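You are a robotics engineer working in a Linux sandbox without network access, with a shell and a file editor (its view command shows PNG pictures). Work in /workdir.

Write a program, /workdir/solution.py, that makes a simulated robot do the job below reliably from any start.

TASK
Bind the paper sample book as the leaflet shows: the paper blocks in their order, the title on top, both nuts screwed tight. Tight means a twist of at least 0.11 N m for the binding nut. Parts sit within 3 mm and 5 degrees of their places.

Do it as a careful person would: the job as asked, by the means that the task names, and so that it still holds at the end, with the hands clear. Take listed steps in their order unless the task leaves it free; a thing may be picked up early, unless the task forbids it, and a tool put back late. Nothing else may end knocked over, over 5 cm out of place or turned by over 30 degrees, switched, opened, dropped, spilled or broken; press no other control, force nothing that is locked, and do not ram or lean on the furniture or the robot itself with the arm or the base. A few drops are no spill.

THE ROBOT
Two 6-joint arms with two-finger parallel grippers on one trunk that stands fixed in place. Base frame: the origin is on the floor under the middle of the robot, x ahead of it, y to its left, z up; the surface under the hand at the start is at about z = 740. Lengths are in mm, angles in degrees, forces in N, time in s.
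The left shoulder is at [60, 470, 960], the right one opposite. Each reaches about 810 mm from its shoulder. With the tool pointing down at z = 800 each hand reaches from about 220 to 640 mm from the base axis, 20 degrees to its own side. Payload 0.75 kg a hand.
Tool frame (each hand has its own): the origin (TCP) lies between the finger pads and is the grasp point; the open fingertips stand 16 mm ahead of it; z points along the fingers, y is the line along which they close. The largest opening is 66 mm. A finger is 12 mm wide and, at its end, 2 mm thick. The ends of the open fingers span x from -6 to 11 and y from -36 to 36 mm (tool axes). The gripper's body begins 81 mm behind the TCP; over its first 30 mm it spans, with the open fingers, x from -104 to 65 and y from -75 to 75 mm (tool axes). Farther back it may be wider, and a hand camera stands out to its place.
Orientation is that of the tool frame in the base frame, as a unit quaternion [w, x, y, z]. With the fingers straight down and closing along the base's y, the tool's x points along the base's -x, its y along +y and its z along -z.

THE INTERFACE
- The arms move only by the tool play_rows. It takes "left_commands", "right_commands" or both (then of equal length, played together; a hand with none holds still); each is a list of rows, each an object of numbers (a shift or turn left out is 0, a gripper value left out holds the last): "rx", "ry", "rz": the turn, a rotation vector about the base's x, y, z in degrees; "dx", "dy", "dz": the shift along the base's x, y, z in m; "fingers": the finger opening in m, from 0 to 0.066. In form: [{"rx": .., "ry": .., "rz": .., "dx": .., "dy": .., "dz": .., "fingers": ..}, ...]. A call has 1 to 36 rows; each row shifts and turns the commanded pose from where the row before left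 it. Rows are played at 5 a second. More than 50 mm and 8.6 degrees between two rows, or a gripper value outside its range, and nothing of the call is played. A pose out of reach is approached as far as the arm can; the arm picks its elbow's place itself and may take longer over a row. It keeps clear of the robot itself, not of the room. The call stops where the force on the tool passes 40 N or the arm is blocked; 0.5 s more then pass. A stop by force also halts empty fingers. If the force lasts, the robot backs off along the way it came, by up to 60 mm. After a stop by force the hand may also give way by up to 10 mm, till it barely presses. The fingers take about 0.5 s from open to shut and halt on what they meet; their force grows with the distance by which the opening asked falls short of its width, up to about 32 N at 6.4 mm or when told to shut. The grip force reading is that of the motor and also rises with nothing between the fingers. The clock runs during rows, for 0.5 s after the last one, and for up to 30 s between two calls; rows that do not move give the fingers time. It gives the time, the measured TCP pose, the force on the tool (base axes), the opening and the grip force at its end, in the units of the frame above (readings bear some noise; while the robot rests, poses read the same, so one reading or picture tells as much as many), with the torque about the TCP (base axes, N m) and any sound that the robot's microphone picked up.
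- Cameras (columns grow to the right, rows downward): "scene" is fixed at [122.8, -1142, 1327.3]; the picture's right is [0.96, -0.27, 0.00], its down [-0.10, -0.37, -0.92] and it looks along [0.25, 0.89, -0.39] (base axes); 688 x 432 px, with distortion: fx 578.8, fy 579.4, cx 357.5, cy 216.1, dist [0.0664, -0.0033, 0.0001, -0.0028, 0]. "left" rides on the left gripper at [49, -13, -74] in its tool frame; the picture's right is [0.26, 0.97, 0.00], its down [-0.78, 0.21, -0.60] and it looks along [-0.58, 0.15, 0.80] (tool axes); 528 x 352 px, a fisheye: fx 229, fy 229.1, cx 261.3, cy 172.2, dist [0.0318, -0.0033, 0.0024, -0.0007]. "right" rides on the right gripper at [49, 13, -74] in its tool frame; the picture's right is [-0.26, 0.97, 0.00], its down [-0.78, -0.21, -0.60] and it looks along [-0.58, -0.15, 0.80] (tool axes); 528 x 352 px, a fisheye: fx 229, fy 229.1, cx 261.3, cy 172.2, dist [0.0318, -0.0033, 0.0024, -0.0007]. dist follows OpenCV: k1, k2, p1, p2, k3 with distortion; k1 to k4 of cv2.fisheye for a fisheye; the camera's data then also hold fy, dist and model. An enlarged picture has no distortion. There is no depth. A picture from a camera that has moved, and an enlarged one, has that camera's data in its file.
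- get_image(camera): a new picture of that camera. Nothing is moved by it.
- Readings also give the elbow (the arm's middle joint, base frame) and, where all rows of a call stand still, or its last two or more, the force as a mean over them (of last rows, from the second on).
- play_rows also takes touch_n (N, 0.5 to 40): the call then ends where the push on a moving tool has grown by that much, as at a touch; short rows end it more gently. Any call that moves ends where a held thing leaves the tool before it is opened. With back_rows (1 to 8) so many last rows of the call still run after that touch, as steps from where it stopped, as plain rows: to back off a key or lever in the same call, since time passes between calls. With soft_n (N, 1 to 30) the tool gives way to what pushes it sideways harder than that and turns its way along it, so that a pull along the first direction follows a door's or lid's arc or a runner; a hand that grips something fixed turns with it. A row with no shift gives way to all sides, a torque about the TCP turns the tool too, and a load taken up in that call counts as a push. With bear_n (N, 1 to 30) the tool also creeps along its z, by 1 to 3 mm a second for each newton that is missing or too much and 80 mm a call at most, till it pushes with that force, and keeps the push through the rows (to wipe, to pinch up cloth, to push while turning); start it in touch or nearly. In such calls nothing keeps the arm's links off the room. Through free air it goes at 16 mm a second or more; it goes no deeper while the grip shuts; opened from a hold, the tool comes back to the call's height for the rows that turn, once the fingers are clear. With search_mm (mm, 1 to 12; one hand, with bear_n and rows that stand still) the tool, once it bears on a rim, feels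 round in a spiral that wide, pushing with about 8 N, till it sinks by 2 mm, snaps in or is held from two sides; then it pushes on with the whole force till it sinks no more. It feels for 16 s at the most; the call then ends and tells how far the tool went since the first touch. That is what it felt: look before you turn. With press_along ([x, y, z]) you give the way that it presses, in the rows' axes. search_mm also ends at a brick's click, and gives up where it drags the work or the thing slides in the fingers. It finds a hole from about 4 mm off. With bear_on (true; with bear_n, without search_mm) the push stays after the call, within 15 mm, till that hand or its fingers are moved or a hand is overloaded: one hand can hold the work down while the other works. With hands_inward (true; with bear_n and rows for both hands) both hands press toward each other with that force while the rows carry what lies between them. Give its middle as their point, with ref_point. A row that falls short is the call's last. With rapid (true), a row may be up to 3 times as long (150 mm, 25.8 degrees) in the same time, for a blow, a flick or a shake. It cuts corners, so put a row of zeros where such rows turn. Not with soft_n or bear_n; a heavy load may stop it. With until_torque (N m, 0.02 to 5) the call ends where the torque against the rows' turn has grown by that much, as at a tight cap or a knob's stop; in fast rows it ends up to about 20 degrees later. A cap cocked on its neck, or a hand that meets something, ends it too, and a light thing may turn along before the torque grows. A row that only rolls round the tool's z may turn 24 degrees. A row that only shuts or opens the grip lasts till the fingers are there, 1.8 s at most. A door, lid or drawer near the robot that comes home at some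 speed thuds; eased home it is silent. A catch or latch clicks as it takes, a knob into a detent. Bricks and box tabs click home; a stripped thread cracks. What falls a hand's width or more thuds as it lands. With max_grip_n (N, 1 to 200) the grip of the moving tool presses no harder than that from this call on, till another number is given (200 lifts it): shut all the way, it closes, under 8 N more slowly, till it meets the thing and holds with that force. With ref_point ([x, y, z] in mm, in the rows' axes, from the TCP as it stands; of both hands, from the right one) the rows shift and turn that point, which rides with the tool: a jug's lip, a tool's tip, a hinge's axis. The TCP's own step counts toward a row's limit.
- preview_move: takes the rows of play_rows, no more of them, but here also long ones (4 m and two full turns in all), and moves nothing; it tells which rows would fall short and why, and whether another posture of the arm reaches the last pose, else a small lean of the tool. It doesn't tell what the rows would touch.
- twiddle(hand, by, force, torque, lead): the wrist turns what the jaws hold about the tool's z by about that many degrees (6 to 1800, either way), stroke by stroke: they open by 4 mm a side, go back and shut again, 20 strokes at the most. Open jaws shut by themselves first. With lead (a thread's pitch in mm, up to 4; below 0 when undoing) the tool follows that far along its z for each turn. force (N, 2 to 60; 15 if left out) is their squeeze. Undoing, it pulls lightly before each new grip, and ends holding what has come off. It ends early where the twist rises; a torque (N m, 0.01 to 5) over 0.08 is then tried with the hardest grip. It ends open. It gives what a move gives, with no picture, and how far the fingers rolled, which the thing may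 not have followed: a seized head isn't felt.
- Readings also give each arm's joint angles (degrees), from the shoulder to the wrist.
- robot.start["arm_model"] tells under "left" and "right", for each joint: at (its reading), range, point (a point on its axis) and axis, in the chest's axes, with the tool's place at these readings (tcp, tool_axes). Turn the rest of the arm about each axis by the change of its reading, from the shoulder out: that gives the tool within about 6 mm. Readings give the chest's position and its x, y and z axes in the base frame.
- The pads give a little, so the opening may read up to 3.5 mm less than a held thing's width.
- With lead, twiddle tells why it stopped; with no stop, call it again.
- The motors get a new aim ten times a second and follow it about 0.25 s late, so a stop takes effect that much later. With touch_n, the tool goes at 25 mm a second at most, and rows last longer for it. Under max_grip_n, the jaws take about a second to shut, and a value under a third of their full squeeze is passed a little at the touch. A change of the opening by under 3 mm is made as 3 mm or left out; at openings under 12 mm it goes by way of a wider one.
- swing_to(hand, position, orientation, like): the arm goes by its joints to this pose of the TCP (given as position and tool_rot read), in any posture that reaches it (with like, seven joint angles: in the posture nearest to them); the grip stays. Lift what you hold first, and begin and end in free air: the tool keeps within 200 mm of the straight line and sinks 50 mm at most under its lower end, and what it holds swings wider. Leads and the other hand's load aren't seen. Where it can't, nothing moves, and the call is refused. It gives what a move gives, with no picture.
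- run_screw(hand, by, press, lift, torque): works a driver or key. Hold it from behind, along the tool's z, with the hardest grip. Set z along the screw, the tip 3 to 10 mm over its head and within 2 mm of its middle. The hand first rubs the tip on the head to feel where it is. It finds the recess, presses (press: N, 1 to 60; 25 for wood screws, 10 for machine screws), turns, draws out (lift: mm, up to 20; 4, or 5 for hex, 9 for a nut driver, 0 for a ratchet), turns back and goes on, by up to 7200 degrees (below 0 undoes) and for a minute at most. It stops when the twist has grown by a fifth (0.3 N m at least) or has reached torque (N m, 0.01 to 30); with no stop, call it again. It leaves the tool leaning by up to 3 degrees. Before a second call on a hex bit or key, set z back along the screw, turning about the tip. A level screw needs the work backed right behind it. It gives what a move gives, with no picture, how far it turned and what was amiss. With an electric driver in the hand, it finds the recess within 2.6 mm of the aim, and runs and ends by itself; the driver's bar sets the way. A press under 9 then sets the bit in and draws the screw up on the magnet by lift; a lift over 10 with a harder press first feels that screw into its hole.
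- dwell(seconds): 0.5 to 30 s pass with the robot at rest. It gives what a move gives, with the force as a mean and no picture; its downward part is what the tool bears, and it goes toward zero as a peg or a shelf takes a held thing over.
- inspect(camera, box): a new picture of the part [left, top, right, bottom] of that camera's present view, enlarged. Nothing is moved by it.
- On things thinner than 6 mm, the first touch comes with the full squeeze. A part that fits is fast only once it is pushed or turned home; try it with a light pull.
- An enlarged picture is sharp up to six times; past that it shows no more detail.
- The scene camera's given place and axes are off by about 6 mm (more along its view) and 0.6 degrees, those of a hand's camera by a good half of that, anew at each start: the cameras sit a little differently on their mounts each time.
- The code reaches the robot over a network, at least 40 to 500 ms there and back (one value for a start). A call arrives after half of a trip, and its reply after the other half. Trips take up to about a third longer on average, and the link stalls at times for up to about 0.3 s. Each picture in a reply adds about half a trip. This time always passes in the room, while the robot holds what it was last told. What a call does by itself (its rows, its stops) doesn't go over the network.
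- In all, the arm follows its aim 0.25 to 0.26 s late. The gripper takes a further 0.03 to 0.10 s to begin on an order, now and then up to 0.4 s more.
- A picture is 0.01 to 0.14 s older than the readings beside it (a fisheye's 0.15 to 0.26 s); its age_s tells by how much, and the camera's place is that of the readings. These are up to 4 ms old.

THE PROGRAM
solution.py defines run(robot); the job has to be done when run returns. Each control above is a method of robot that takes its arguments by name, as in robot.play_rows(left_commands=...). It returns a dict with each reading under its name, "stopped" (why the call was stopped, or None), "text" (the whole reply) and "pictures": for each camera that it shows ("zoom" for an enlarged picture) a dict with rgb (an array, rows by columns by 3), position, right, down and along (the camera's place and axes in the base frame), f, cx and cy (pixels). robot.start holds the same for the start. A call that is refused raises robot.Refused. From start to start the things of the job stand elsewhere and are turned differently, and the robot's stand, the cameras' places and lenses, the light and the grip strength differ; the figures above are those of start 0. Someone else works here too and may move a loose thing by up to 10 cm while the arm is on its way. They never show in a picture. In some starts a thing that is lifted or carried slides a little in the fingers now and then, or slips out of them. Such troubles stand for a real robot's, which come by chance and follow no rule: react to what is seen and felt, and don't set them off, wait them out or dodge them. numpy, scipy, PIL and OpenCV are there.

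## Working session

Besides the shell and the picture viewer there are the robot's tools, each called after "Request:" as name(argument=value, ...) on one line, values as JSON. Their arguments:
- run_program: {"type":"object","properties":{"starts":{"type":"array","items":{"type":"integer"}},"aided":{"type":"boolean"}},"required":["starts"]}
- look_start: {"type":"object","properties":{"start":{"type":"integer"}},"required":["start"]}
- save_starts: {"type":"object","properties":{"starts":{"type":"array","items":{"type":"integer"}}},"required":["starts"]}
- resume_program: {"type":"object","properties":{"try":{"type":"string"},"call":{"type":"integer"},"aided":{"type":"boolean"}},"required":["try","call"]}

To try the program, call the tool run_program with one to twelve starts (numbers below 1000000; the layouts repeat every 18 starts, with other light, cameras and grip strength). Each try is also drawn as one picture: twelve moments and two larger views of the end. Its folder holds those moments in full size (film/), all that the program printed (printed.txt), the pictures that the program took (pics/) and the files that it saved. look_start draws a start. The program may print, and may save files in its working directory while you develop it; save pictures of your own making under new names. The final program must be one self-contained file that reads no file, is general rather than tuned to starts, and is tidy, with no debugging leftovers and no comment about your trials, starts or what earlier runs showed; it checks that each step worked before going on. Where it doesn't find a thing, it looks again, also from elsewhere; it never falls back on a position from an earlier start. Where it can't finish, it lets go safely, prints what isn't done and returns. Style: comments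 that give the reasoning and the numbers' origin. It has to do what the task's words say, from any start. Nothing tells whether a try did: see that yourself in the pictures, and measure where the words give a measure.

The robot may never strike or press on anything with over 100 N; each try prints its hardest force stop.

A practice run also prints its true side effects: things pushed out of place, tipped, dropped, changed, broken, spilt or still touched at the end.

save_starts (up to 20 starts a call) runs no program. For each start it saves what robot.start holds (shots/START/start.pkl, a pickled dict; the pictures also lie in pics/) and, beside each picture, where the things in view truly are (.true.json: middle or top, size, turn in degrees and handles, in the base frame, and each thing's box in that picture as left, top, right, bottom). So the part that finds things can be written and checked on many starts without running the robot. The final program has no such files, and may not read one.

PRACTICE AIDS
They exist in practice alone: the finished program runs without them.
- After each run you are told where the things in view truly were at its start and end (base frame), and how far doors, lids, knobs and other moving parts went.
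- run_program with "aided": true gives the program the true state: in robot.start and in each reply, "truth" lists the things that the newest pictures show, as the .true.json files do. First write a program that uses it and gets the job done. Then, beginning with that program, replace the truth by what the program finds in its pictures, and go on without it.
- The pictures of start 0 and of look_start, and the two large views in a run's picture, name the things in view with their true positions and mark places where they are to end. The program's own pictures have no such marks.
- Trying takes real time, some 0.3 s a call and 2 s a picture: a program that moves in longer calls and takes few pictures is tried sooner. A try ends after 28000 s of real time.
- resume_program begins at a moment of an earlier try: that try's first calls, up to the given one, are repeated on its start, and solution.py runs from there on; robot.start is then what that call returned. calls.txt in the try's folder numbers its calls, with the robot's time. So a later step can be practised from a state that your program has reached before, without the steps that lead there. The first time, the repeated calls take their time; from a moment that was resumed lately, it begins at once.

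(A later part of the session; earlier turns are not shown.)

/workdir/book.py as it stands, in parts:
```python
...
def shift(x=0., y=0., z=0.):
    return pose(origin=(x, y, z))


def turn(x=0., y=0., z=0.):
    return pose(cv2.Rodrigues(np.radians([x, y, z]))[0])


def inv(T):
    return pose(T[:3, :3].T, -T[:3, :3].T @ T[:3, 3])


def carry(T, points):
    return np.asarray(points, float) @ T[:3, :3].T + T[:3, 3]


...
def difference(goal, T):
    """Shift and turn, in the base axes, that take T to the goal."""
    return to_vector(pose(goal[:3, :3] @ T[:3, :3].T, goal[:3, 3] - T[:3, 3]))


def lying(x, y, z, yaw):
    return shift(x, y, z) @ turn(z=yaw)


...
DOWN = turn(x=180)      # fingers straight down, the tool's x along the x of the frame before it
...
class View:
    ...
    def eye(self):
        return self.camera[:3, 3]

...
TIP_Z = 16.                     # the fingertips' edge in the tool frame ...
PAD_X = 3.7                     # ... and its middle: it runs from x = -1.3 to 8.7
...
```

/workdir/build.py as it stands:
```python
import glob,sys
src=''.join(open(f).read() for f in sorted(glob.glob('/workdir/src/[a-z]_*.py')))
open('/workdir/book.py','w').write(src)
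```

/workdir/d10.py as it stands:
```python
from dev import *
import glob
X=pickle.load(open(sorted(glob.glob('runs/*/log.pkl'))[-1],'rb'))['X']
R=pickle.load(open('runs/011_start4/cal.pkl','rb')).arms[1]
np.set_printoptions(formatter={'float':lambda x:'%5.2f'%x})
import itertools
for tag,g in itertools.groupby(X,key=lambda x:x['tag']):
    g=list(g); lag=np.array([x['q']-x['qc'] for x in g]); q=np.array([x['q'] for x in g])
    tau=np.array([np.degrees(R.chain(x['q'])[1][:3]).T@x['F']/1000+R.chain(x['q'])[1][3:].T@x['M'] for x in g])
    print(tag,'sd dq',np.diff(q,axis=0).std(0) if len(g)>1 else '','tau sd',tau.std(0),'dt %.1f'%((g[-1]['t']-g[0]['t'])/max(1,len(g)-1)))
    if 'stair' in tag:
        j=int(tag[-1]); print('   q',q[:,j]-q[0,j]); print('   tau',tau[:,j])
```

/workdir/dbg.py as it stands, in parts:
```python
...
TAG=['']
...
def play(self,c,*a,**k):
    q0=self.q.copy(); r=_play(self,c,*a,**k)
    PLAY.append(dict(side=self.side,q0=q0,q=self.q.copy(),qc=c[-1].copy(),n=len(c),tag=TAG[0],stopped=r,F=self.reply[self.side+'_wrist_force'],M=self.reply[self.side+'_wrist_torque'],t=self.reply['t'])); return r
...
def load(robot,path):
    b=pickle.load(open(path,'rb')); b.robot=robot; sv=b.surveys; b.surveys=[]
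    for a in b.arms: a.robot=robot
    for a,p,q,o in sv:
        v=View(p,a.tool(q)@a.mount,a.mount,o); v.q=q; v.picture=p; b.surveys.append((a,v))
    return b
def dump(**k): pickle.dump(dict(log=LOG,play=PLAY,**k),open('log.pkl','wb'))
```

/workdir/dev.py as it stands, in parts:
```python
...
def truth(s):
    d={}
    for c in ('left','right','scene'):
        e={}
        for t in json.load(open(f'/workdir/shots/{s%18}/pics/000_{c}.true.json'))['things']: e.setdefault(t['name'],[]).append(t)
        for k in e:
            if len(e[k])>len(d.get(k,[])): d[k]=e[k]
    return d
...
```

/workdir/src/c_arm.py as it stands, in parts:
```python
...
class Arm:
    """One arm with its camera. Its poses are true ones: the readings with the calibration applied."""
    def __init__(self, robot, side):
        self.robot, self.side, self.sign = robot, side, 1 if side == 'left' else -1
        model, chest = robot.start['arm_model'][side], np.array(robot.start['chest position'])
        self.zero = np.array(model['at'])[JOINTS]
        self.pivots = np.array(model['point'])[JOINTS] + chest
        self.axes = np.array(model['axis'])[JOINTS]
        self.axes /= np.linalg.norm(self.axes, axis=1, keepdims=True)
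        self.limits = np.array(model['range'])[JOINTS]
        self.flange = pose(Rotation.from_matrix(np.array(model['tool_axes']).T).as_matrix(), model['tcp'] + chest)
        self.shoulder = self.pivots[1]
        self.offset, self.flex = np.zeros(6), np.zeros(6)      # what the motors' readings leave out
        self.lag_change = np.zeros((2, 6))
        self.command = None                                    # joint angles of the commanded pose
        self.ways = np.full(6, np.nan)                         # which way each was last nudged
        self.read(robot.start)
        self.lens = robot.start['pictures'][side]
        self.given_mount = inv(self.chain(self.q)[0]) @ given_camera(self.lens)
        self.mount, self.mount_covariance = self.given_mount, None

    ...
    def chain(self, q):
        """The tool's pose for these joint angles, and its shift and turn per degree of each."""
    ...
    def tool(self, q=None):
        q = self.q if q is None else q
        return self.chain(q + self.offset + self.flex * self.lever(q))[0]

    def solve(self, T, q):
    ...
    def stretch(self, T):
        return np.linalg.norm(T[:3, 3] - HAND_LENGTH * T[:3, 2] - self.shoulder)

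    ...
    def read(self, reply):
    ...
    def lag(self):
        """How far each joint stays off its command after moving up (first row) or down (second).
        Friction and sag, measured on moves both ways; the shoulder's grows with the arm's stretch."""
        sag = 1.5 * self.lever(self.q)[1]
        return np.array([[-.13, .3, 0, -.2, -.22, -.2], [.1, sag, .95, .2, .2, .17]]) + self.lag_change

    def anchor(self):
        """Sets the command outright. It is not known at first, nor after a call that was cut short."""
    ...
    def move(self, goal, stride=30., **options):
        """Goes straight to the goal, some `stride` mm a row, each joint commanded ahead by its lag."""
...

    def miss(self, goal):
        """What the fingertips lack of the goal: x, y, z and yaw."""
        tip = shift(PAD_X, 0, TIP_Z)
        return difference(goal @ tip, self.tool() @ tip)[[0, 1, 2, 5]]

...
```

```bash
cd /workdir && OMP_NUM_THREADS=1 timeout 100 python d10.py
```

```text
faranchor sd dq  tau sd [ 0.00  0.00  0.00  0.00  0.00  0.00] dt 0.0
far0.03 sd dq [ 0.01  0.01  0.01  0.01  0.01  0.01] tau sd [ 0.34  0.26  0.23  0.12  0.15  0.01] dt 1.2
far0.1 sd dq [ 0.01  0.02  0.29  0.02  0.18  0.03] tau sd [ 0.28  0.48  0.69  0.11  0.49  0.02] dt 1.2
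far0.3 sd dq [ 0.00  0.01  0.23  0.02  0.10  0.01] tau sd [ 0.28  0.56  0.86  0.09  0.64  0.02] dt 1.2
far1 sd dq [ 0.01  0.01  0.08  0.00  0.09  0.00] tau sd [ 0.23  0.54  0.70  0.09  0.48  0.02] dt 1.2
far3 sd dq [ 0.01  0.02  0.18  0.02  0.12  0.03] tau sd [ 0.27  0.60  0.81  0.11  0.60  0.02] dt 1.2
farslow sd dq [ 0.02  0.03  0.12  0.01  0.09  0.01] tau sd [ 0.28  0.47  0.72  0.10  0.54  0.03] dt 4.6
fartail sd dq [ 0.01  0.02  0.09  0.01  0.07  0.01] tau sd [ 0.35  0.48  0.63  0.13  0.46  0.02] dt 3.0
farswing sd dq [ 0.01  0.02  0.08  0.01  0.08  0.01] tau sd [ 0.36  0.42  0.65  0.11  0.51  0.02] dt 1.7
farstair3 sd dq [ 0.01  0.02  0.35  0.20  0.32  0.03] tau sd [ 0.27  0.44  0.67  0.10  0.50  0.02] dt 0.8
   q [ 0.00 -0.05 -0.05  0.27  0.28  1.02  0.97  0.97  0.97  1.23  1.23  1.23  1.07  1.07  1.07  0.91  0.79  0.63  0.47  0.27  0.15 -0.05 -0.24 -0.46 -0.46 -0.62 -0.73 -1.03 -1.12 -1.12]
   tau [ 0.03  0.09 -0.11  0.12 -0.03 -0.10 -0.03  0.01  0.06 -0.03 -0.06  0.18 -0.05  0.16 -0.13 -0.02 -0.08  0.02  0.10  0.27  0.11  0.04  0.14  0.07 -0.02  0.07 -0.09 -0.12  0.05 -0.03]
farstair4 sd dq [ 0.01  0.01  0.25  0.07  0.26  0.02] tau sd [ 0.30  0.74  1.06  0.11  0.77  0.02] dt 0.8
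   q [ 0.00  0.01  0.36  0.36  0.39  0.39  0.39  0.59  0.65  0.65  0.66  0.67  0.68  0.99  0.99  1.02  0.89  0.17  0.16  0.33  0.39 -0.14 -0.42 -0.42 -0.43 -0.51 -0.50 -1.43 -1.43 -1.47]
   tau [-0.80 -0.57  0.73  0.49 -1.16 -1.09 -0.90  0.11  0.34 -0.55 -0.98  0.45  0.48 -0.14  0.52  1.19  0.54 -1.01  0.47  0.88  1.12 -0.75 -0.62  0.96  0.90  0.96  0.62 -0.77 -0.89  0.49]
farstair1 sd dq [ 0.02  0.20  0.31  0.05  0.31  0.03] tau sd [ 0.26  0.67  0.97  0.09  0.78  0.02] dt 0.8
   q [ 0.00 -0.03  0.01  0.01  0.02  0.00  0.43  0.48  0.50  1.01  1.02  1.03  1.06  1.03  1.00  0.99  1.01  0.99  0.98  0.93  0.92  0.90  0.85  0.17  0.15  0.11  0.08 -0.42 -0.46 -0.47]
   tau [-0.48 -0.66  1.23  0.04 -0.23 -0.80  0.75 -0.59 -0.79  1.17  0.38 -0.97  0.89  1.29  0.21  0.15  0.35  0.92  0.45 -0.48  0.26  0.28  0.53 -0.22  0.80  1.18  0.83 -0.61  0.22  0.95]
```

```bash
cd /workdir && cat > solution.py <<'EOF'
import sys; sys.path.insert(0,'/workdir')
from dbg import *
def run(robot):
  X=[]
  try:
    b=load(robot,'/workdir/runs/011_start4/cal.pkl'); L,R=b.arms
    for a in b.arms: a.read(robot.start)
    def rec(tag,r):
        R.read(r); X.append(dict(tag=tag,q=R.q.copy(),qc=R.command.copy(),F=r['right_wrist_force'],M=r['right_wrist_torque'],t=r['t'],text=r['text']))
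    far=lying(372,12,860,90)@DOWN
    for name,T,n in(('far',far,30),('far',far,1),('lean',shift(372,12,860)@turn(x=25)@shift(-372,-12,-860)@far,1),('near',lying(330,-120,860,90)@DOWN,1)):
        R.move(T); print(name,R.stretch(T),R.q)
        for j in (4,1):
          R.anchor(); q0=R.command.copy(); s=.15 if j==4 else .1
          for k in list(range(1,13))+list(range(11,-7,-1)):
            R.play(list(np.linspace(R.command,q0+np.eye(6)[j]*k*s,n+1)[1:]))
            rec(name+str(n)+'stair%d'%j,R.reply)
  finally: dump(X=X)
EOF
sed -i "s/print('   tau',tau\[:,j\])/print('   el',q[:,2]-q[0,2])/" d10.py
```

```text
(no output)
```

Request:
resume_program(try="011_start4", call=51)

```text
start 4: the program ran to its end; ended at 712 s after 253 calls; force stops 0; side effects: none; picture: runs/017_start4/film.png
truly, at the start (base frame, mm): back cover middle [412.0, 30.0, 768.0], turned -102.0 degrees; blue paper block middle [399.0, -279.0, 760.0], turned -90.0 degrees; green paper block middle [305.0, 299.0, 760.0], turned -84.0 degrees; yellow paper block middle [494.0, 320.0, 760.0], turned -87.0 degrees; pink paper block middle [304.0, -281.0, 760.0], turned -90.0 degrees; white paper block middle [399.0, 309.0, 760.0], turned -84.0 degrees; front cover middle [494.0, -277.0, 757.0], turned -92.0 degrees; binding nut middle [479.0, 193.0, 753.0], turned 4.0 degrees; binding nut middle [330.0, -154.0, 753.0], turned 28.0 degrees; cover board middle [389.0, -269.0, 748.0], turned -89.0 degrees; paper board middle [390.0, 298.0, 748.0], turned -84.0 degrees; sample book leaflet middle [701.0, -46.0, 873.0], turned -82.0 degrees
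truly, at the end (base frame, mm): back cover middle [412.0, 30.0, 768.0], turned -102.0 degrees; blue paper block middle [399.0, -279.0, 760.0], turned -90.0 degrees; green paper block middle [305.0, 299.0, 760.0], turned -84.0 degrees; yellow paper block middle [494.0, 320.0, 760.0], turned -87.0 degrees; pink paper block middle [304.0, -281.0, 760.0], turned -90.0 degrees; white paper block middle [399.0, 309.0, 760.0], turned -84.0 degrees; front cover middle [494.0, -277.0, 757.0], turned -92.0 degrees; binding nut middle [479.0, 193.0, 753.0], turned 4.0 degrees; binding nut middle [330.0, -154.0, 753.0], turned 28.0 degrees; cover board middle [389.0, -269.0, 748.0], turned -89.0 degrees; paper board middle [390.0, 298.0, 748.0], turned -84.0 degrees; sample book leaflet middle [701.0, -46.0, 873.0], turned -82.0 degrees
far 582.881137111161 [ 57.02  52.84  43.51   4.23  85.   147.74]
far 582.881137111161 [ 56.97  53.89  43.39   3.81  84.9  147.81]
lean 511.87260130466905 [ 52.05  37.39  76.29  24.39  49.48 131.18]
near 453.29242217358984 [ 52.14  24.48  94.67   3.94  61.98 142.71]
```

```bash
cd /workdir && cat runs/017*/printed.txt; OMP_NUM_THREADS=1 timeout 100 python d10.py
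```

```text
far 582.881137111161 [ 57.02  52.84  43.51   4.23  85.   147.74]
far 582.881137111161 [ 56.97  53.89  43.39   3.81  84.9  147.81]
lean 511.87260130466905 [ 52.05  37.39  76.29  24.39  49.48 131.18]
near 453.29242217358984 [ 52.14  24.48  94.67   3.94  61.98 142.71]
far30stair4 sd dq [ 0.01  0.01  0.03  0.02  0.01  0.01] tau sd [ 0.29  0.35  0.27  0.11  0.14  0.02] dt 6.8
   q [ 0.00 -0.02  0.01  0.01 -0.00 -0.00 -0.00 -0.01 -0.01 -0.01 -0.01 -0.04 -0.06 -0.10 -0.13 -0.13 -0.12 -0.12 -0.12 -0.11 -0.11 -0.11 -0.12 -0.12 -0.12 -0.12 -0.12 -0.12 -0.11 -0.11]
   el [ 0.00 -0.01 -0.08 -0.08 -0.09 -0.09 -0.09 -0.09 -0.09 -0.09 -0.09 -0.01  0.07  0.15  0.20  0.20  0.20  0.18  0.18  0.18  0.18  0.18  0.21  0.21  0.20  0.20  0.20  0.20  0.20  0.20]
far30stair1 sd dq [ 0.00  0.01  0.02  0.01  0.01  0.00] tau sd [ 0.24  0.26  0.17  0.09  0.11  0.02] dt 6.8
   q [ 0.00  0.03  0.03  0.07  0.07  0.08  0.08  0.08  0.10  0.11  0.11  0.11  0.12  0.12  0.12  0.12  0.12  0.12  0.12  0.12  0.12  0.12  0.12  0.12  0.12  0.12  0.12  0.12  0.12  0.12]
   el [ 0.00 -0.07 -0.08 -0.13 -0.13 -0.13 -0.13 -0.12 -0.15 -0.15 -0.16 -0.16 -0.16 -0.16 -0.16 -0.16 -0.16 -0.16 -0.16 -0.16 -0.17 -0.17 -0.17 -0.17 -0.17 -0.17 -0.17 -0.17 -0.17 -0.17]
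far1stair4 sd dq [ 0.01  0.02  0.21  0.07  0.34  0.03] tau sd [ 0.34  0.64  0.88  0.12  0.62  0.02] dt 1.0
   q [ 0.00  0.01 -0.02  0.18  0.19  1.01  0.99  1.03  1.00  0.84  1.50  1.59  1.59  1.65  1.70  0.72  0.73  0.70  0.74  0.81  0.81  0.24  0.24  0.23  0.22 -0.64 -0.64 -0.64 -0.65 -1.01]
   el [ 0.00 -0.00  0.28  0.28  0.27 -0.02 -0.01  0.10  0.15  0.62  0.09 -0.01 -0.02 -0.15 -0.22  0.24  0.25  0.30  0.11 -0.12 -0.18  0.02  0.02 -0.07 -0.09  0.34  0.34  0.33  0.32  0.23]
far1stair1 sd dq [ 0.01  0.07  0.22  0.04  0.22  0.03] tau sd [ 0.32  0.69  0.93  0.11  0.72  0.02] dt 1.0
   q [ 0.00  0.00  0.00  0.00 -0.00  0.00  0.04  0.04  0.36  0.38  0.39  0.38  0.41  0.51  0.64  0.65  0.63  0.61  0.60  0.62  0.61  0.59  0.55  0.54  0.50  0.50  0.46  0.41  0.41  0.39]
   el [ 0.00  0.01 -0.53 -0.50 -0.47 -0.43  0.16  0.20 -0.11 -0.13 -0.10 -0.05 -0.07 -0.32 -0.64 -0.63 -0.01  0.04  0.04 -0.02 -0.05 -0.05 -0.02 -0.03 -0.13  0.04  0.10  0.16 -0.03 -0.06]
lean1stair4 sd dq [ 0.01  0.02  0.10  0.08  0.31  0.07] tau sd [ 0.24  0.32  0.54  0.09  0.30  0.02] dt 1.0
   q [ 0.00  0.01  0.41  0.41  0.42  1.03  1.11  1.11  1.11  1.09  1.13  1.87  1.90  2.12  1.63  1.68  1.46  1.49  1.48  1.03  1.03  0.82  0.82  0.78 -0.23 -0.12 -0.13 -0.18 -0.28 -0.26]
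   el [ 0.00 -0.00 -0.01 -0.01 -0.01 -0.02 -0.11 -0.11 -0.11  0.09  0.09  0.11 -0.14 -0.52 -0.54 -0.56 -0.55 -0.59 -0.61 -0.53 -0.55 -0.61 -0.63 -0.62 -0.42 -0.43 -0.42 -0.42 -0.40 -0.42]
lean1stair1 sd dq [ 0.01  0.05  0.07  0.11  0.15  0.18] tau sd [ 0.43  0.44  0.58  0.10  0.38  0.03] dt 1.0
   q [ 0.00  0.01  0.01  0.00  0.01  0.02  0.04  0.05  0.25  0.28  0.47  0.46  0.48  0.48  0.51  0.51  0.54  0.54  0.51  0.51  0.49  0.47  0.45  0.44  0.41  0.39  0.37  0.39  0.36  0.35]
   el [ 0.00 -0.01 -0.01 -0.03 -0.03 -0.03 -0.02  0.01  0.04 -0.01 -0.04 -0.01 -0.01 -0.01 -0.07 -0.08 -0.36 -0.35 -0.30 -0.30 -0.29 -0.26 -0.07 -0.07 -0.04 -0.05 -0.05 -0.12 -0.11 -0.12]
near1stair4 sd dq [ 0.01  0.01  0.04  0.05  0.27  0.05] tau sd [ 0.26  0.25  0.38  0.10  0.21  0.02] dt 1.0
   q [ 0.00  0.01 -0.05 -0.00  0.34  0.34  0.35  1.23  1.33  1.36  1.37  1.34  1.35  1.35  1.52  1.55  1.13  1.13  1.13  0.77  0.77  0.78  0.26  0.25  0.25 -0.40 -0.41 -0.46 -0.45 -0.82]
   el [ 0.00 -0.01  0.02  0.00 -0.00 -0.00  0.00 -0.13 -0.17 -0.20 -0.20 -0.16 -0.14 -0.14 -0.16 -0.21 -0.19 -0.20 -0.22 -0.24 -0.24 -0.26 -0.19 -0.19 -0.19 -0.08 -0.08 -0.05 -0.07 -0.08]
near1stair1 sd dq [ 0.01  0.05  0.03  0.05  0.08  0.04] tau sd [ 0.21  0.37  0.46  0.08  0.25  0.02] dt 1.0
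   q [ 0.00  0.00  0.01  0.01  0.01 -0.02  0.08  0.10  0.18  0.21  0.22  0.41  0.43  0.43  0.43  0.44  0.44  0.46  0.46  0.48  0.43  0.43  0.47  0.45  0.45  0.43  0.39  0.36  0.31  0.28]
   el [ 0.00  0.00 -0.01 -0.01  0.01  0.07  0.05  0.07  0.07  0.08  0.09  0.07  0.07  0.08  0.08  0.07  0.07  0.03  0.03 -0.02  0.01 -0.01 -0.09 -0.09 -0.13 -0.11 -0.09 -0.10 -0.11 -0.10]
```

```bash
cd /workdir && cat > d11.py <<'EOF'
from dev import *
import glob,itertools
R=pickle.load(open('runs/011_start4/cal.pkl','rb')).arms[1]
np.set_printoptions(formatter={'float':lambda x:'%5.2f'%x})
for f in ('015','016','017'):
  X=pickle.load(open(f'runs/{f}_start4/log.pkl','rb'))['X']
  for tag,g in itertools.groupby(X,key=lambda x:x['tag']):
    g=list(g)
    if len(g)<5: continue
    P=np.array([carry(R.tool(x['q']),(PAD_X,0,TIP_Z)) for x in g]); d=np.diff(P,axis=0); l=np.hypot(d[:,0],d[:,1])
    print(f,tag.ljust(14),'sd',d.std(0),'lateral sorted',np.sort(l)[::-1][:6],'n',len(l))
EOF
OMP_NUM_THREADS=1 timeout 100 python d11.py
```

```text
015 neartiny       sd [ 0.03  0.04  0.03] lateral sorted [ 0.12  0.09  0.09  0.06  0.05  0.03] n 15
015 neartiny0      sd [ 0.03  0.06  0.06] lateral sorted [ 0.21  0.09  0.06  0.03  0.00  0.00] n 11
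015 nearmm         sd [ 0.04  0.05  0.06] lateral sorted [ 0.12  0.09  0.09  0.08  0.08  0.05] n 11
015 nearroll       sd [ 0.09  0.06  0.04] lateral sorted [ 0.29  0.16  0.16  0.08  0.08  0.05] n 11
015 nearlong       sd [ 0.07  0.15  0.11] lateral sorted [ 0.34  0.26  0.25  0.09  0.05  0.05] n 7
015 nearanch       sd [ 0.23  0.26  0.07] lateral sorted [ 0.66  0.60  0.19  0.15  0.13  0.09] n 7
015 fartiny        sd [ 0.01  0.03  0.04] lateral sorted [ 0.08  0.08  0.04  0.02  0.00  0.00] n 15
015 fartiny0       sd [ 0.03  0.04  0.06] lateral sorted [ 0.12  0.11  0.03  0.00  0.00  0.00] n 11
015 farmm          sd [ 0.20  0.23  0.44] lateral sorted [ 1.01  0.18  0.12  0.10  0.09  0.09] n 11
015 farroll        sd [ 0.44  0.43  0.77] lateral sorted [ 1.00  0.93  0.77  0.67  0.61  0.54] n 11
015 farlong        sd [ 0.27  0.31  0.61] lateral sorted [ 0.70  0.64  0.42  0.37  0.16  0.06] n 7
015 faranch        sd [ 0.06  0.05  0.05] lateral sorted [ 0.19  0.09  0.09  0.09  0.00  0.00] n 7
016 far0.03        sd [ 0.08  0.04  0.06] lateral sorted [ 0.31  0.09  0.08  0.08  0.08  0.05] n 13
016 far0.1         sd [ 0.37  0.44  1.51] lateral sorted [ 1.57  1.23  0.40  0.22  0.19  0.12] n 13
016 far0.3         sd [ 0.34  0.52  1.14] lateral sorted [ 1.41  1.10  0.89  0.88  0.40  0.09] n 13
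016 far1           sd [ 0.10  0.09  0.41] lateral sorted [ 0.29  0.23  0.15  0.15  0.12  0.09] n 13
016 far3           sd [ 0.26  0.41  0.93] lateral sorted [ 1.36  0.83  0.56  0.37  0.35  0.26] n 13
016 farslow        sd [ 0.13  0.32  0.54] lateral sorted [ 0.86  0.43  0.41  0.39  0.29  0.29] n 13
016 fartail        sd [ 0.09  0.12  0.32] lateral sorted [ 0.24  0.24  0.19  0.18  0.18  0.17] n 13
016 farswing       sd [ 0.10  0.10  0.36] lateral sorted [ 0.30  0.27  0.17  0.14  0.13  0.12] n 13
016 farstair3      sd [ 0.64  0.47  1.64] lateral sorted [ 2.81  1.23  1.11  0.90  0.86  0.82] n 29
016 farstair4      sd [ 0.61  0.74  1.25] lateral sorted [ 2.23  2.21  1.85  1.75  1.73  1.55] n 29
016 farstair1      sd [ 0.40  0.53  1.91] lateral sorted [ 1.57  1.40  1.23  1.03  0.99  0.86] n 29
017 far30stair4    sd [ 0.05  0.06  0.07] lateral sorted [ 0.22  0.21  0.17  0.15  0.09  0.09] n 29
017 far30stair1    sd [ 0.04  0.04  0.05] lateral sorted [ 0.21  0.16  0.09  0.09  0.09  0.08] n 29
017 far1stair4     sd [ 0.46  0.73  1.01] lateral sorted [ 1.86  1.78  1.74  1.56  1.40  1.37] n 29
017 far1stair1     sd [ 0.24  0.35  1.10] lateral sorted [ 1.24  0.99  0.84  0.84  0.57  0.47] n 29
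017 lean1stair4    sd [ 0.79  0.72  0.50] lateral sorted [ 2.67  2.62  2.13  1.87  1.51  1.43] n 29
017 lean1stair1    sd [ 0.43  0.36  0.62] lateral sorted [ 1.86  1.40  1.39  0.62  0.62  0.49] n 29
017 near1stair4    sd [ 0.57  0.63  0.16] lateral sorted [ 2.60  1.79  1.57  1.57  1.50  1.44] n 29
017 near1stair1    sd [ 0.20  0.24  0.34] lateral sorted [ 1.06  0.90  0.47  0.38  0.33  0.31] n 29
```

```bash
cd /workdir
python - <<'EOF'
s=open('src/c_arm.py').read()
i=s.index('    def miss(self, goal):')
s=s[:i]+'''    def lower(self, goal, held, tolerance, depth):
        """Lowers the frame `held`, which rides with the tool, through the goal and on by `depth`.
        Returns False if it comes down beside the goal or meets something.

        Every move shakes the joints by some tenths of a degree, but one that is commanded to the
        middle of its play mostly stays put. So the wrist alone takes aim, and once that is within
        the tolerance the shoulder alone goes down.
        """
        up, down = self.lag()
        command = self.q - (up + down) / 2
        command[1] = self.q[1] - up[1] - .3 * (down[1] - up[1])
        bias = -(up + down)[3:] / 2
        self.trace = []
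        for _ in range(40):
            tool, slopes = self.tool(), self.chain(self.q + self.offset)[1]
            now = tool @ held
            slopes[:3] += np.radians(np.cross(slopes[3:].T, now[:3, 3] - tool[:3, 3])).T
            slopes, miss = slopes[np.ix_([0, 1, 2, 5], [1, 3, 4, 5])], difference(goal, now)[[0, 1, 2, 5]]
            step, height = np.linalg.solve(slopes, miss), -miss[2]
            aside = np.linalg.norm((slopes[:, 1:] @ step[1:]) * (1, 1, 0, .7))     # a degree is 0.7 mm at the holes
            ahead = (command[1] - self.q[1] + up[1]) * -slopes[2, 0]
            self.trace.append((height, aside, ahead))
            if height < -depth:
                return True
            if ahead > 9 or (abs(height) < .7 and aside > 2.5 * tolerance):
                return False
            if height > 0:
                bias += .25 * np.clip(step[1:], -.4, .4)
                command[3:] = self.q[3:] + step[1:] + bias + np.clip(.6 * step[1:], -.15, .15)
            if aside < tolerance or height < .7 or height > 8:
                command[1] += max(2.5, height - 6) / -slopes[2, 0]
            if self.play([command.copy()]):
                return False
        return False
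'''
s=s.replace("        self.ways = np.full(6, np.nan)                         # which way each was last nudged\n","").replace("        self.ways = np.full(6, np.nan)\n","")
open('src/c_arm.py','w').write(s)
EOF
python build.py
cat > solution.py <<'EOF'
import sys; sys.path.insert(0,'/workdir')
from dbg import *
def run(robot):
  X=[]
  try:
    b=load(robot,'/workdir/runs/011_start4/cal.pkl'); L,R=b.arms
    for a in b.arms: a.read(robot.start)
    rng=np.random.default_rng(0)
    for lean in (0,15,25):
      held=inv(shift(z=3)@turn(x=lean)@turn(z=90)@DOWN@shift(-PAD_X,0,-TIP_Z))
      for k in range(7):
        goal=shift(372,12,850)@shift(*rng.uniform(-3,3,3))
        R.move(shift(-20,15,12)@goal@inv(held))
        R.move(shift(0,0,6)@goal@inv(held))
        TAG[0]=f'{lean} {k}'
        ok=R.lower(goal,held,.6,3)
        TAG[0]=''
        X.append((lean,ok,R.trace))
        print(lean,ok,len(R.trace),' '.join('%.0f/%.1f'%t[:2] for t in R.trace),'ahead %.1f'%R.trace[-1][2])
  finally: dump(X=X)
EOF
```

```text
(no output)
```

Request:
resume_program(try="011_start4", call=51)

```text
start 4: the program ran to its end; ended at 384 s after 264 calls; force stops 0; side effects: none; picture: runs/018_start4/film.png
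truly, at the start (base frame, mm): back cover middle [412.0, 30.0, 768.0], turned -102.0 degrees; blue paper block middle [399.0, -279.0, 760.0], turned -90.0 degrees; green paper block middle [305.0, 299.0, 760.0], turned -84.0 degrees; yellow paper block middle [494.0, 320.0, 760.0], turned -87.0 degrees; pink paper block middle [304.0, -281.0, 760.0], turned -90.0 degrees; white paper block middle [399.0, 309.0, 760.0], turned -84.0 degrees; front cover middle [494.0, -277.0, 757.0], turned -92.0 degrees; binding nut middle [479.0, 193.0, 753.0], turned 4.0 degrees; binding nut middle [330.0, -154.0, 753.0], turned 28.0 degrees; cover board middle [389.0, -269.0, 748.0], turned -89.0 degrees; paper board middle [390.0, 298.0, 748.0], turned -84.0 degrees; sample book leaflet middle [701.0, -46.0, 873.0], turned -82.0 degrees
truly, at the end (base frame, mm): back cover middle [412.0, 30.0, 768.0], turned -102.0 degrees; blue paper block middle [399.0, -279.0, 760.0], turned -90.0 degrees; green paper block middle [305.0, 299.0, 760.0], turned -84.0 degrees; yellow paper block middle [494.0, 320.0, 760.0], turned -87.0 degrees; pink paper block middle [304.0, -281.0, 760.0], turned -90.0 degrees; white paper block middle [399.0, 309.0, 760.0], turned -84.0 degrees; front cover middle [494.0, -277.0, 757.0], turned -92.0 degrees; binding nut middle [479.0, 193.0, 753.0], turned 4.0 degrees; binding nut middle [330.0, -154.0, 753.0], turned 28.0 degrees; paper board middle [390.0, 298.0, 748.0], turned -84.0 degrees; cover board middle [389.0, -269.0, 748.0], turned -89.0 degrees; sample book leaflet middle [701.0, -46.0, 873.0], turned -82.0 degrees
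0 True 11 6/2.1 8/1.4 7/1.6 7/1.6 7/1.5 6/0.2 3/0.3 3/0.4 -0/1.1 -2/1.5 -4/1.2 ahead -0.1
0 True 21 4/3.3 2/0.9 3/1.3 3/0.8 3/0.7 3/0.7 5/1.2 6/0.8 5/1.0 5/1.0 5/0.9 5/0.9 5/0.9 5/0.8 1/0.6 1/0.6 2/1.4 1/0.2 1/0.4 -1/0.3 -5/0.5 ahead -0.6
0 True 19 3/2.3 3/0.8 5/0.7 5/0.7 5/0.8 5/0.8 5/0.8 4/0.9 5/1.2 4/1.1 5/1.3 5/1.2 5/1.0 3/0.1 2/0.2 2/0.2 -1/0.9 -3/1.0 -7/0.5 ahead -0.0
0 True 15 4/1.7 5/0.9 7/0.9 7/0.4 6/0.7 5/1.0 5/0.9 5/0.8 5/0.8 4/1.6 3/0.4 3/0.3 0/0.5 -1/0.6 -4/1.0 ahead -1.0
0 True 11 5/3.4 5/1.0 6/0.7 6/1.4 7/0.4 7/0.3 3/0.5 3/0.1 -1/0.6 -1/0.5 -3/0.6 ahead -0.1
0 True 9 6/2.7 7/0.7 7/0.5 7/0.5 4/0.2 3/0.2 -0/0.7 -3/0.3 -6/1.5 ahead -2.3
0 True 13 9/1.7 10/1.0 7/0.7 5/0.2 3/0.7 3/0.7 3/0.9 3/0.8 2/0.5 -1/0.8 -1/0.2 -3/0.6 -8/0.5 ahead -4.9
15 True 8 3/0.9 4/0.4 4/0.2 -1/0.7 -0/0.2 -3/0.5 -3/0.7 -8/0.6 ahead -1.8
15 True 7 3/0.4 2/0.3 2/0.8 2/0.9 -0/0.8 -0/0.4 -6/0.7 ahead -4.6
15 True 12 4/2.5 5/0.7 5/0.6 5/0.6 5/0.9 5/1.2 4/0.6 4/0.5 2/0.8 0/0.4 -2/0.4 -6/0.4 ahead -4.3
15 True 11 5/2.4 5/0.4 5/0.6 5/0.6 5/0.4 3/0.6 3/0.8 3/0.2 1/0.5 -2/0.4 -5/1.1 ahead -4.8
15 True 11 5/3.7 6/1.0 6/1.0 6/0.9 7/0.3 7/1.0 7/0.2 6/0.2 2/0.4 0/0.3 -3/0.6 ahead -4.4
15 True 9 5/3.7 6/0.9 6/0.7 6/0.5 6/0.3 6/0.4 2/0.2 1/0.4 -4/0.2 ahead -2.8
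15 True 18 8/0.8 10/0.5 5/1.7 5/1.2 5/0.9 4/0.9 4/0.9 4/0.9 4/0.8 2/0.4 3/1.8 2/0.7 2/0.7 2/0.6 2/0.6 -2/0.5 -2/0.6 -5/0.9 ahead -2.9
25 True 4 0/1.4 -1/0.6 -2/1.1 -4/1.3 ahead -2.8
25 True 14 8/3.4 10/0.7 5/0.4 3/1.1 3/0.9 3/0.8 3/0.7 3/0.7 3/1.5 3/0.2 3/0.3 2/1.0 -2/1.9 -4/2.3 ahead -1.7
25 True 16 3/2.4 4/0.8 4/0.2 4/1.1 4/1.1 3/1.0 3/1.0 3/0.7 3/0.8 2/0.7 2/0.7 2/0.5 2/1.1 1/0.5 1/0.4 -4/0.4 ahead -3.5
25 True 8 2/1.6 2/0.9 2/0.2 2/0.3 0/0.3 -1/0.3 -2/0.7 -7/0.4 ahead -3.7
25 True 9 5/1.0 5/1.3 5/0.5 5/0.4 1/0.2 1/0.2 -2/0.3 -3/0.7 -7/0.3 ahead -3.6
25 True 9 3/0.7 3/0.6 3/0.6 2/1.2 3/0.2 3/0.5 1/0.1 -2/0.2 -6/0.5 ahead -5.3
25 True 7 2/0.7 2/0.6 2/0.7 0/0.7 -0/0.7 -2/0.2 -6/0.8 ahead -3.6
```

```bash
cd /workdir && cat > d12.py <<'EOF'
from dev import *
for s in range(18):
    t=truth(s)
    g=lambda n:t[n][0]
    def P(n):
        if n not in t: return '-'
        e=g(n); p=e.get('middle',e.get('top')); return '%d,%d/%d'%(p[0],p[1],e.get('turn',e.get('turned',0)))
    if s==0: print(g('sample book leaflet'),g('binding nut'),g('cover board'))
    print(s,'book',P('back cover'),'leaf',P('sample book leaflet'),'| R',P('pink paper block'),P('blue paper block'),P('front cover'),'| L',P('green paper block'),P('white paper block'),P('yellow paper block'),'| nuts',[tuple(int(v) for v in e.get('middle',e.get('top'))) for e in t.get('binding nut',[])])
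EOF
OMP_NUM_THREADS=1 timeout 100 python d12.py
```

```text
{'name': 'sample book leaflet', 'centre': [705.0, 33.0, 873.0], 'size': [420.0, 193.0, 265.0], 'yaw': -79.0, 'tilt': 0, 'foot_top_z': [740.0, 1005.0], 'box': [98, 180, 311, 335]} {'name': 'binding nut', 'centre': [466.0, 183.0, 753.0], 'size': [20.0, 20.0, 10.0], 'yaw': 15.0, 'tilt': 0, 'foot_top_z': [748.0, 758.0], 'box': [295, 133, 307, 145]} {'name': 'cover board', 'centre': [389.0, -269.0, 748.0], 'size': [250.0, 300.0, 16.0], 'yaw': -90.0, 'tilt': 0, 'foot_top_z': [740.0, 756.0], 'box': [-8, -66, 168, 147]}Traceback (most recent call last):
  File "/workdir/d12.py", line 9, in <module>
    print(s,'book',P('back cover'),'leaf',P('sample book leaflet'),'| R',P('pink paper block'),P('blue paper block'),P('front cover'),'| L',P('green paper block'),P('white paper block'),P('yellow paper block'),'| nuts',[tuple(int(v) for v in e.get('middle',e.get('top'))) for e in t.get('binding nut',[])])
                   ~^^^^^^^^^^^^^^
  File "/workdir/d12.py", line 7, in P
    e=g(n); p=e.get('middle',e.get('top')); return '%d,%d/%d'%(p[0],p[1],e.get('turn',e.get('turned',0)))
                                                               ~^^^
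TypeError: 'NoneType' object is not subscriptable
```

```bash
cd /workdir && sed -i "s/e.get('middle',e.get('top'))/e['centre']/g; s/e.get('turn',e.get('turned',0))/e['yaw']/; /if s==0/d" d12.py && OMP_NUM_THREADS=1 timeout 100 python d12.py
```

```text
0 book 468,54/-54 leaf 705,33/-79 | R 304,-280/-91 399,-279/-91 494,-278/-93 | L 313,316/-91 408,315/-91 503,313/-94 | nuts [(466, 183, 753), (505, -172, 753)]
1 book 487,40/-125 leaf - | R 387,-240/-90 482,-239/-90 577,-238/-92 | L 401,361/-92 496,358/-92 591,355/-95 | nuts [(463, 214, 750), (594, -119, 753)]
2 book 536,10/166 leaf - | R 395,-274/-95 489,-280/-95 584,-287/-97 | L 398,357/-98 492,344/-98 586,332/-101 | nuts [(363, 219, 750), (563, -153, 753)]
3 book 473,32/-122 leaf 700,-61/-92 | R 294,-258/-96 389,-266/-96 483,-274/-98 | L 297,345/-81 391,361/-81 484,376/-84 | nuts [(528, 284, 753), (344, -175, 753)]
4 book 412,30/-102 leaf 701,-46/-82 | R 304,-281/-90 399,-279/-90 494,-277/-92 | L 305,299/-84 399,309/-84 494,320/-87 | nuts [(479, 193, 753), (330, -154, 753)]
5 book 599,-39/-14 leaf - | R 445,-305/-91 540,-305/-91 635,-306/-93 | L 443,304/-94 538,299/-93 633,293/-97 | nuts [(469, 399, 753), (442, -191, 753)]
6 book 402,112/-82 leaf 658,120/-88 | R 285,-248/-95 380,-255/-95 475,-261/-97 | L 289,402/-85 384,411/-85 478,420/-88 | nuts [(284, 279, 753), (397, -115, 750)]
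7 book 472,18/-60 leaf - | R 347,-270/-90 442,-268/-89 537,-266/-92 | L 347,361/-91 442,361/-90 537,361/-93 | nuts [(416, 233, 753), (419, -367, 753)]
8 book 522,68/104 leaf - | R 345,-198/-95 440,-204/-94 535,-210/-97 | L 356,339/-89 451,341/-89 546,343/-92 | nuts [(298, 319, 753), (530, -80, 753)]
9 book 487,67/46 leaf - | R 354,-211/-91 449,-211/-91 544,-210/-93 | L 365,365/-91 460,365/-90 555,365/-93 | nuts [(293, 288, 749), (329, -102, 753)]
10 book 500,70/-154 leaf - | R 391,-298/-94 486,-303/-94 581,-308/-96 | L 397,321/-95 491,313/-95 586,305/-98 | nuts [(416, 177, 749), (502, -162, 749)]
11 book 544,170/121 leaf - | R 452,-217/-86 547,-208/-86 642,-199/-88 | L 432,447/-91 527,446/-90 622,446/-94 | nuts [(638, 325, 753), (544, -91, 753)]
12 book 423,13/-50 leaf - | R 299,-313/-95 394,-319/-95 489,-326/-97 | L 310,309/-91 405,309/-90 500,309/-93 | nuts [(332, 406, 753), (491, -196, 753)]
13 book 489,122/100 leaf 741,166/-99 | R 361,-173/-90 456,-171/-90 551,-169/-92 | L 359,436/-92 454,434/-92 549,431/-95 | nuts [(535, 270, 745), (302, -223, 753)]
14 book 492,26/167 leaf - | R 351,-226/-89 446,-223/-89 541,-219/-91 | L 353,363/-88 448,367/-88 543,371/-91 | nuts [(364, 267, 753), (374, -316, 753)]
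15 book 568,21/85 leaf - | R 406,-240/-92 501,-242/-92 596,-244/-94 | L 380,333/-89 475,336/-88 570,339/-91 | nuts [(467, 238, 753), (632, -147, 753)]
16 book 531,120/-124 leaf - | R 402,-244/-95 497,-251/-95 592,-259/-97 | L 406,387/-93 501,383/-93 596,379/-96 | nuts [(581, 470, 753), (459, -151, 753)]
17 book 485,138/123 leaf 764,48/-89 | R 403,-183/-94 498,-187/-93 593,-191/-96 | L 409,401/-91 504,401/-90 599,400/-94 | nuts [(338, 411, 750), (565, -92, 753)]
```

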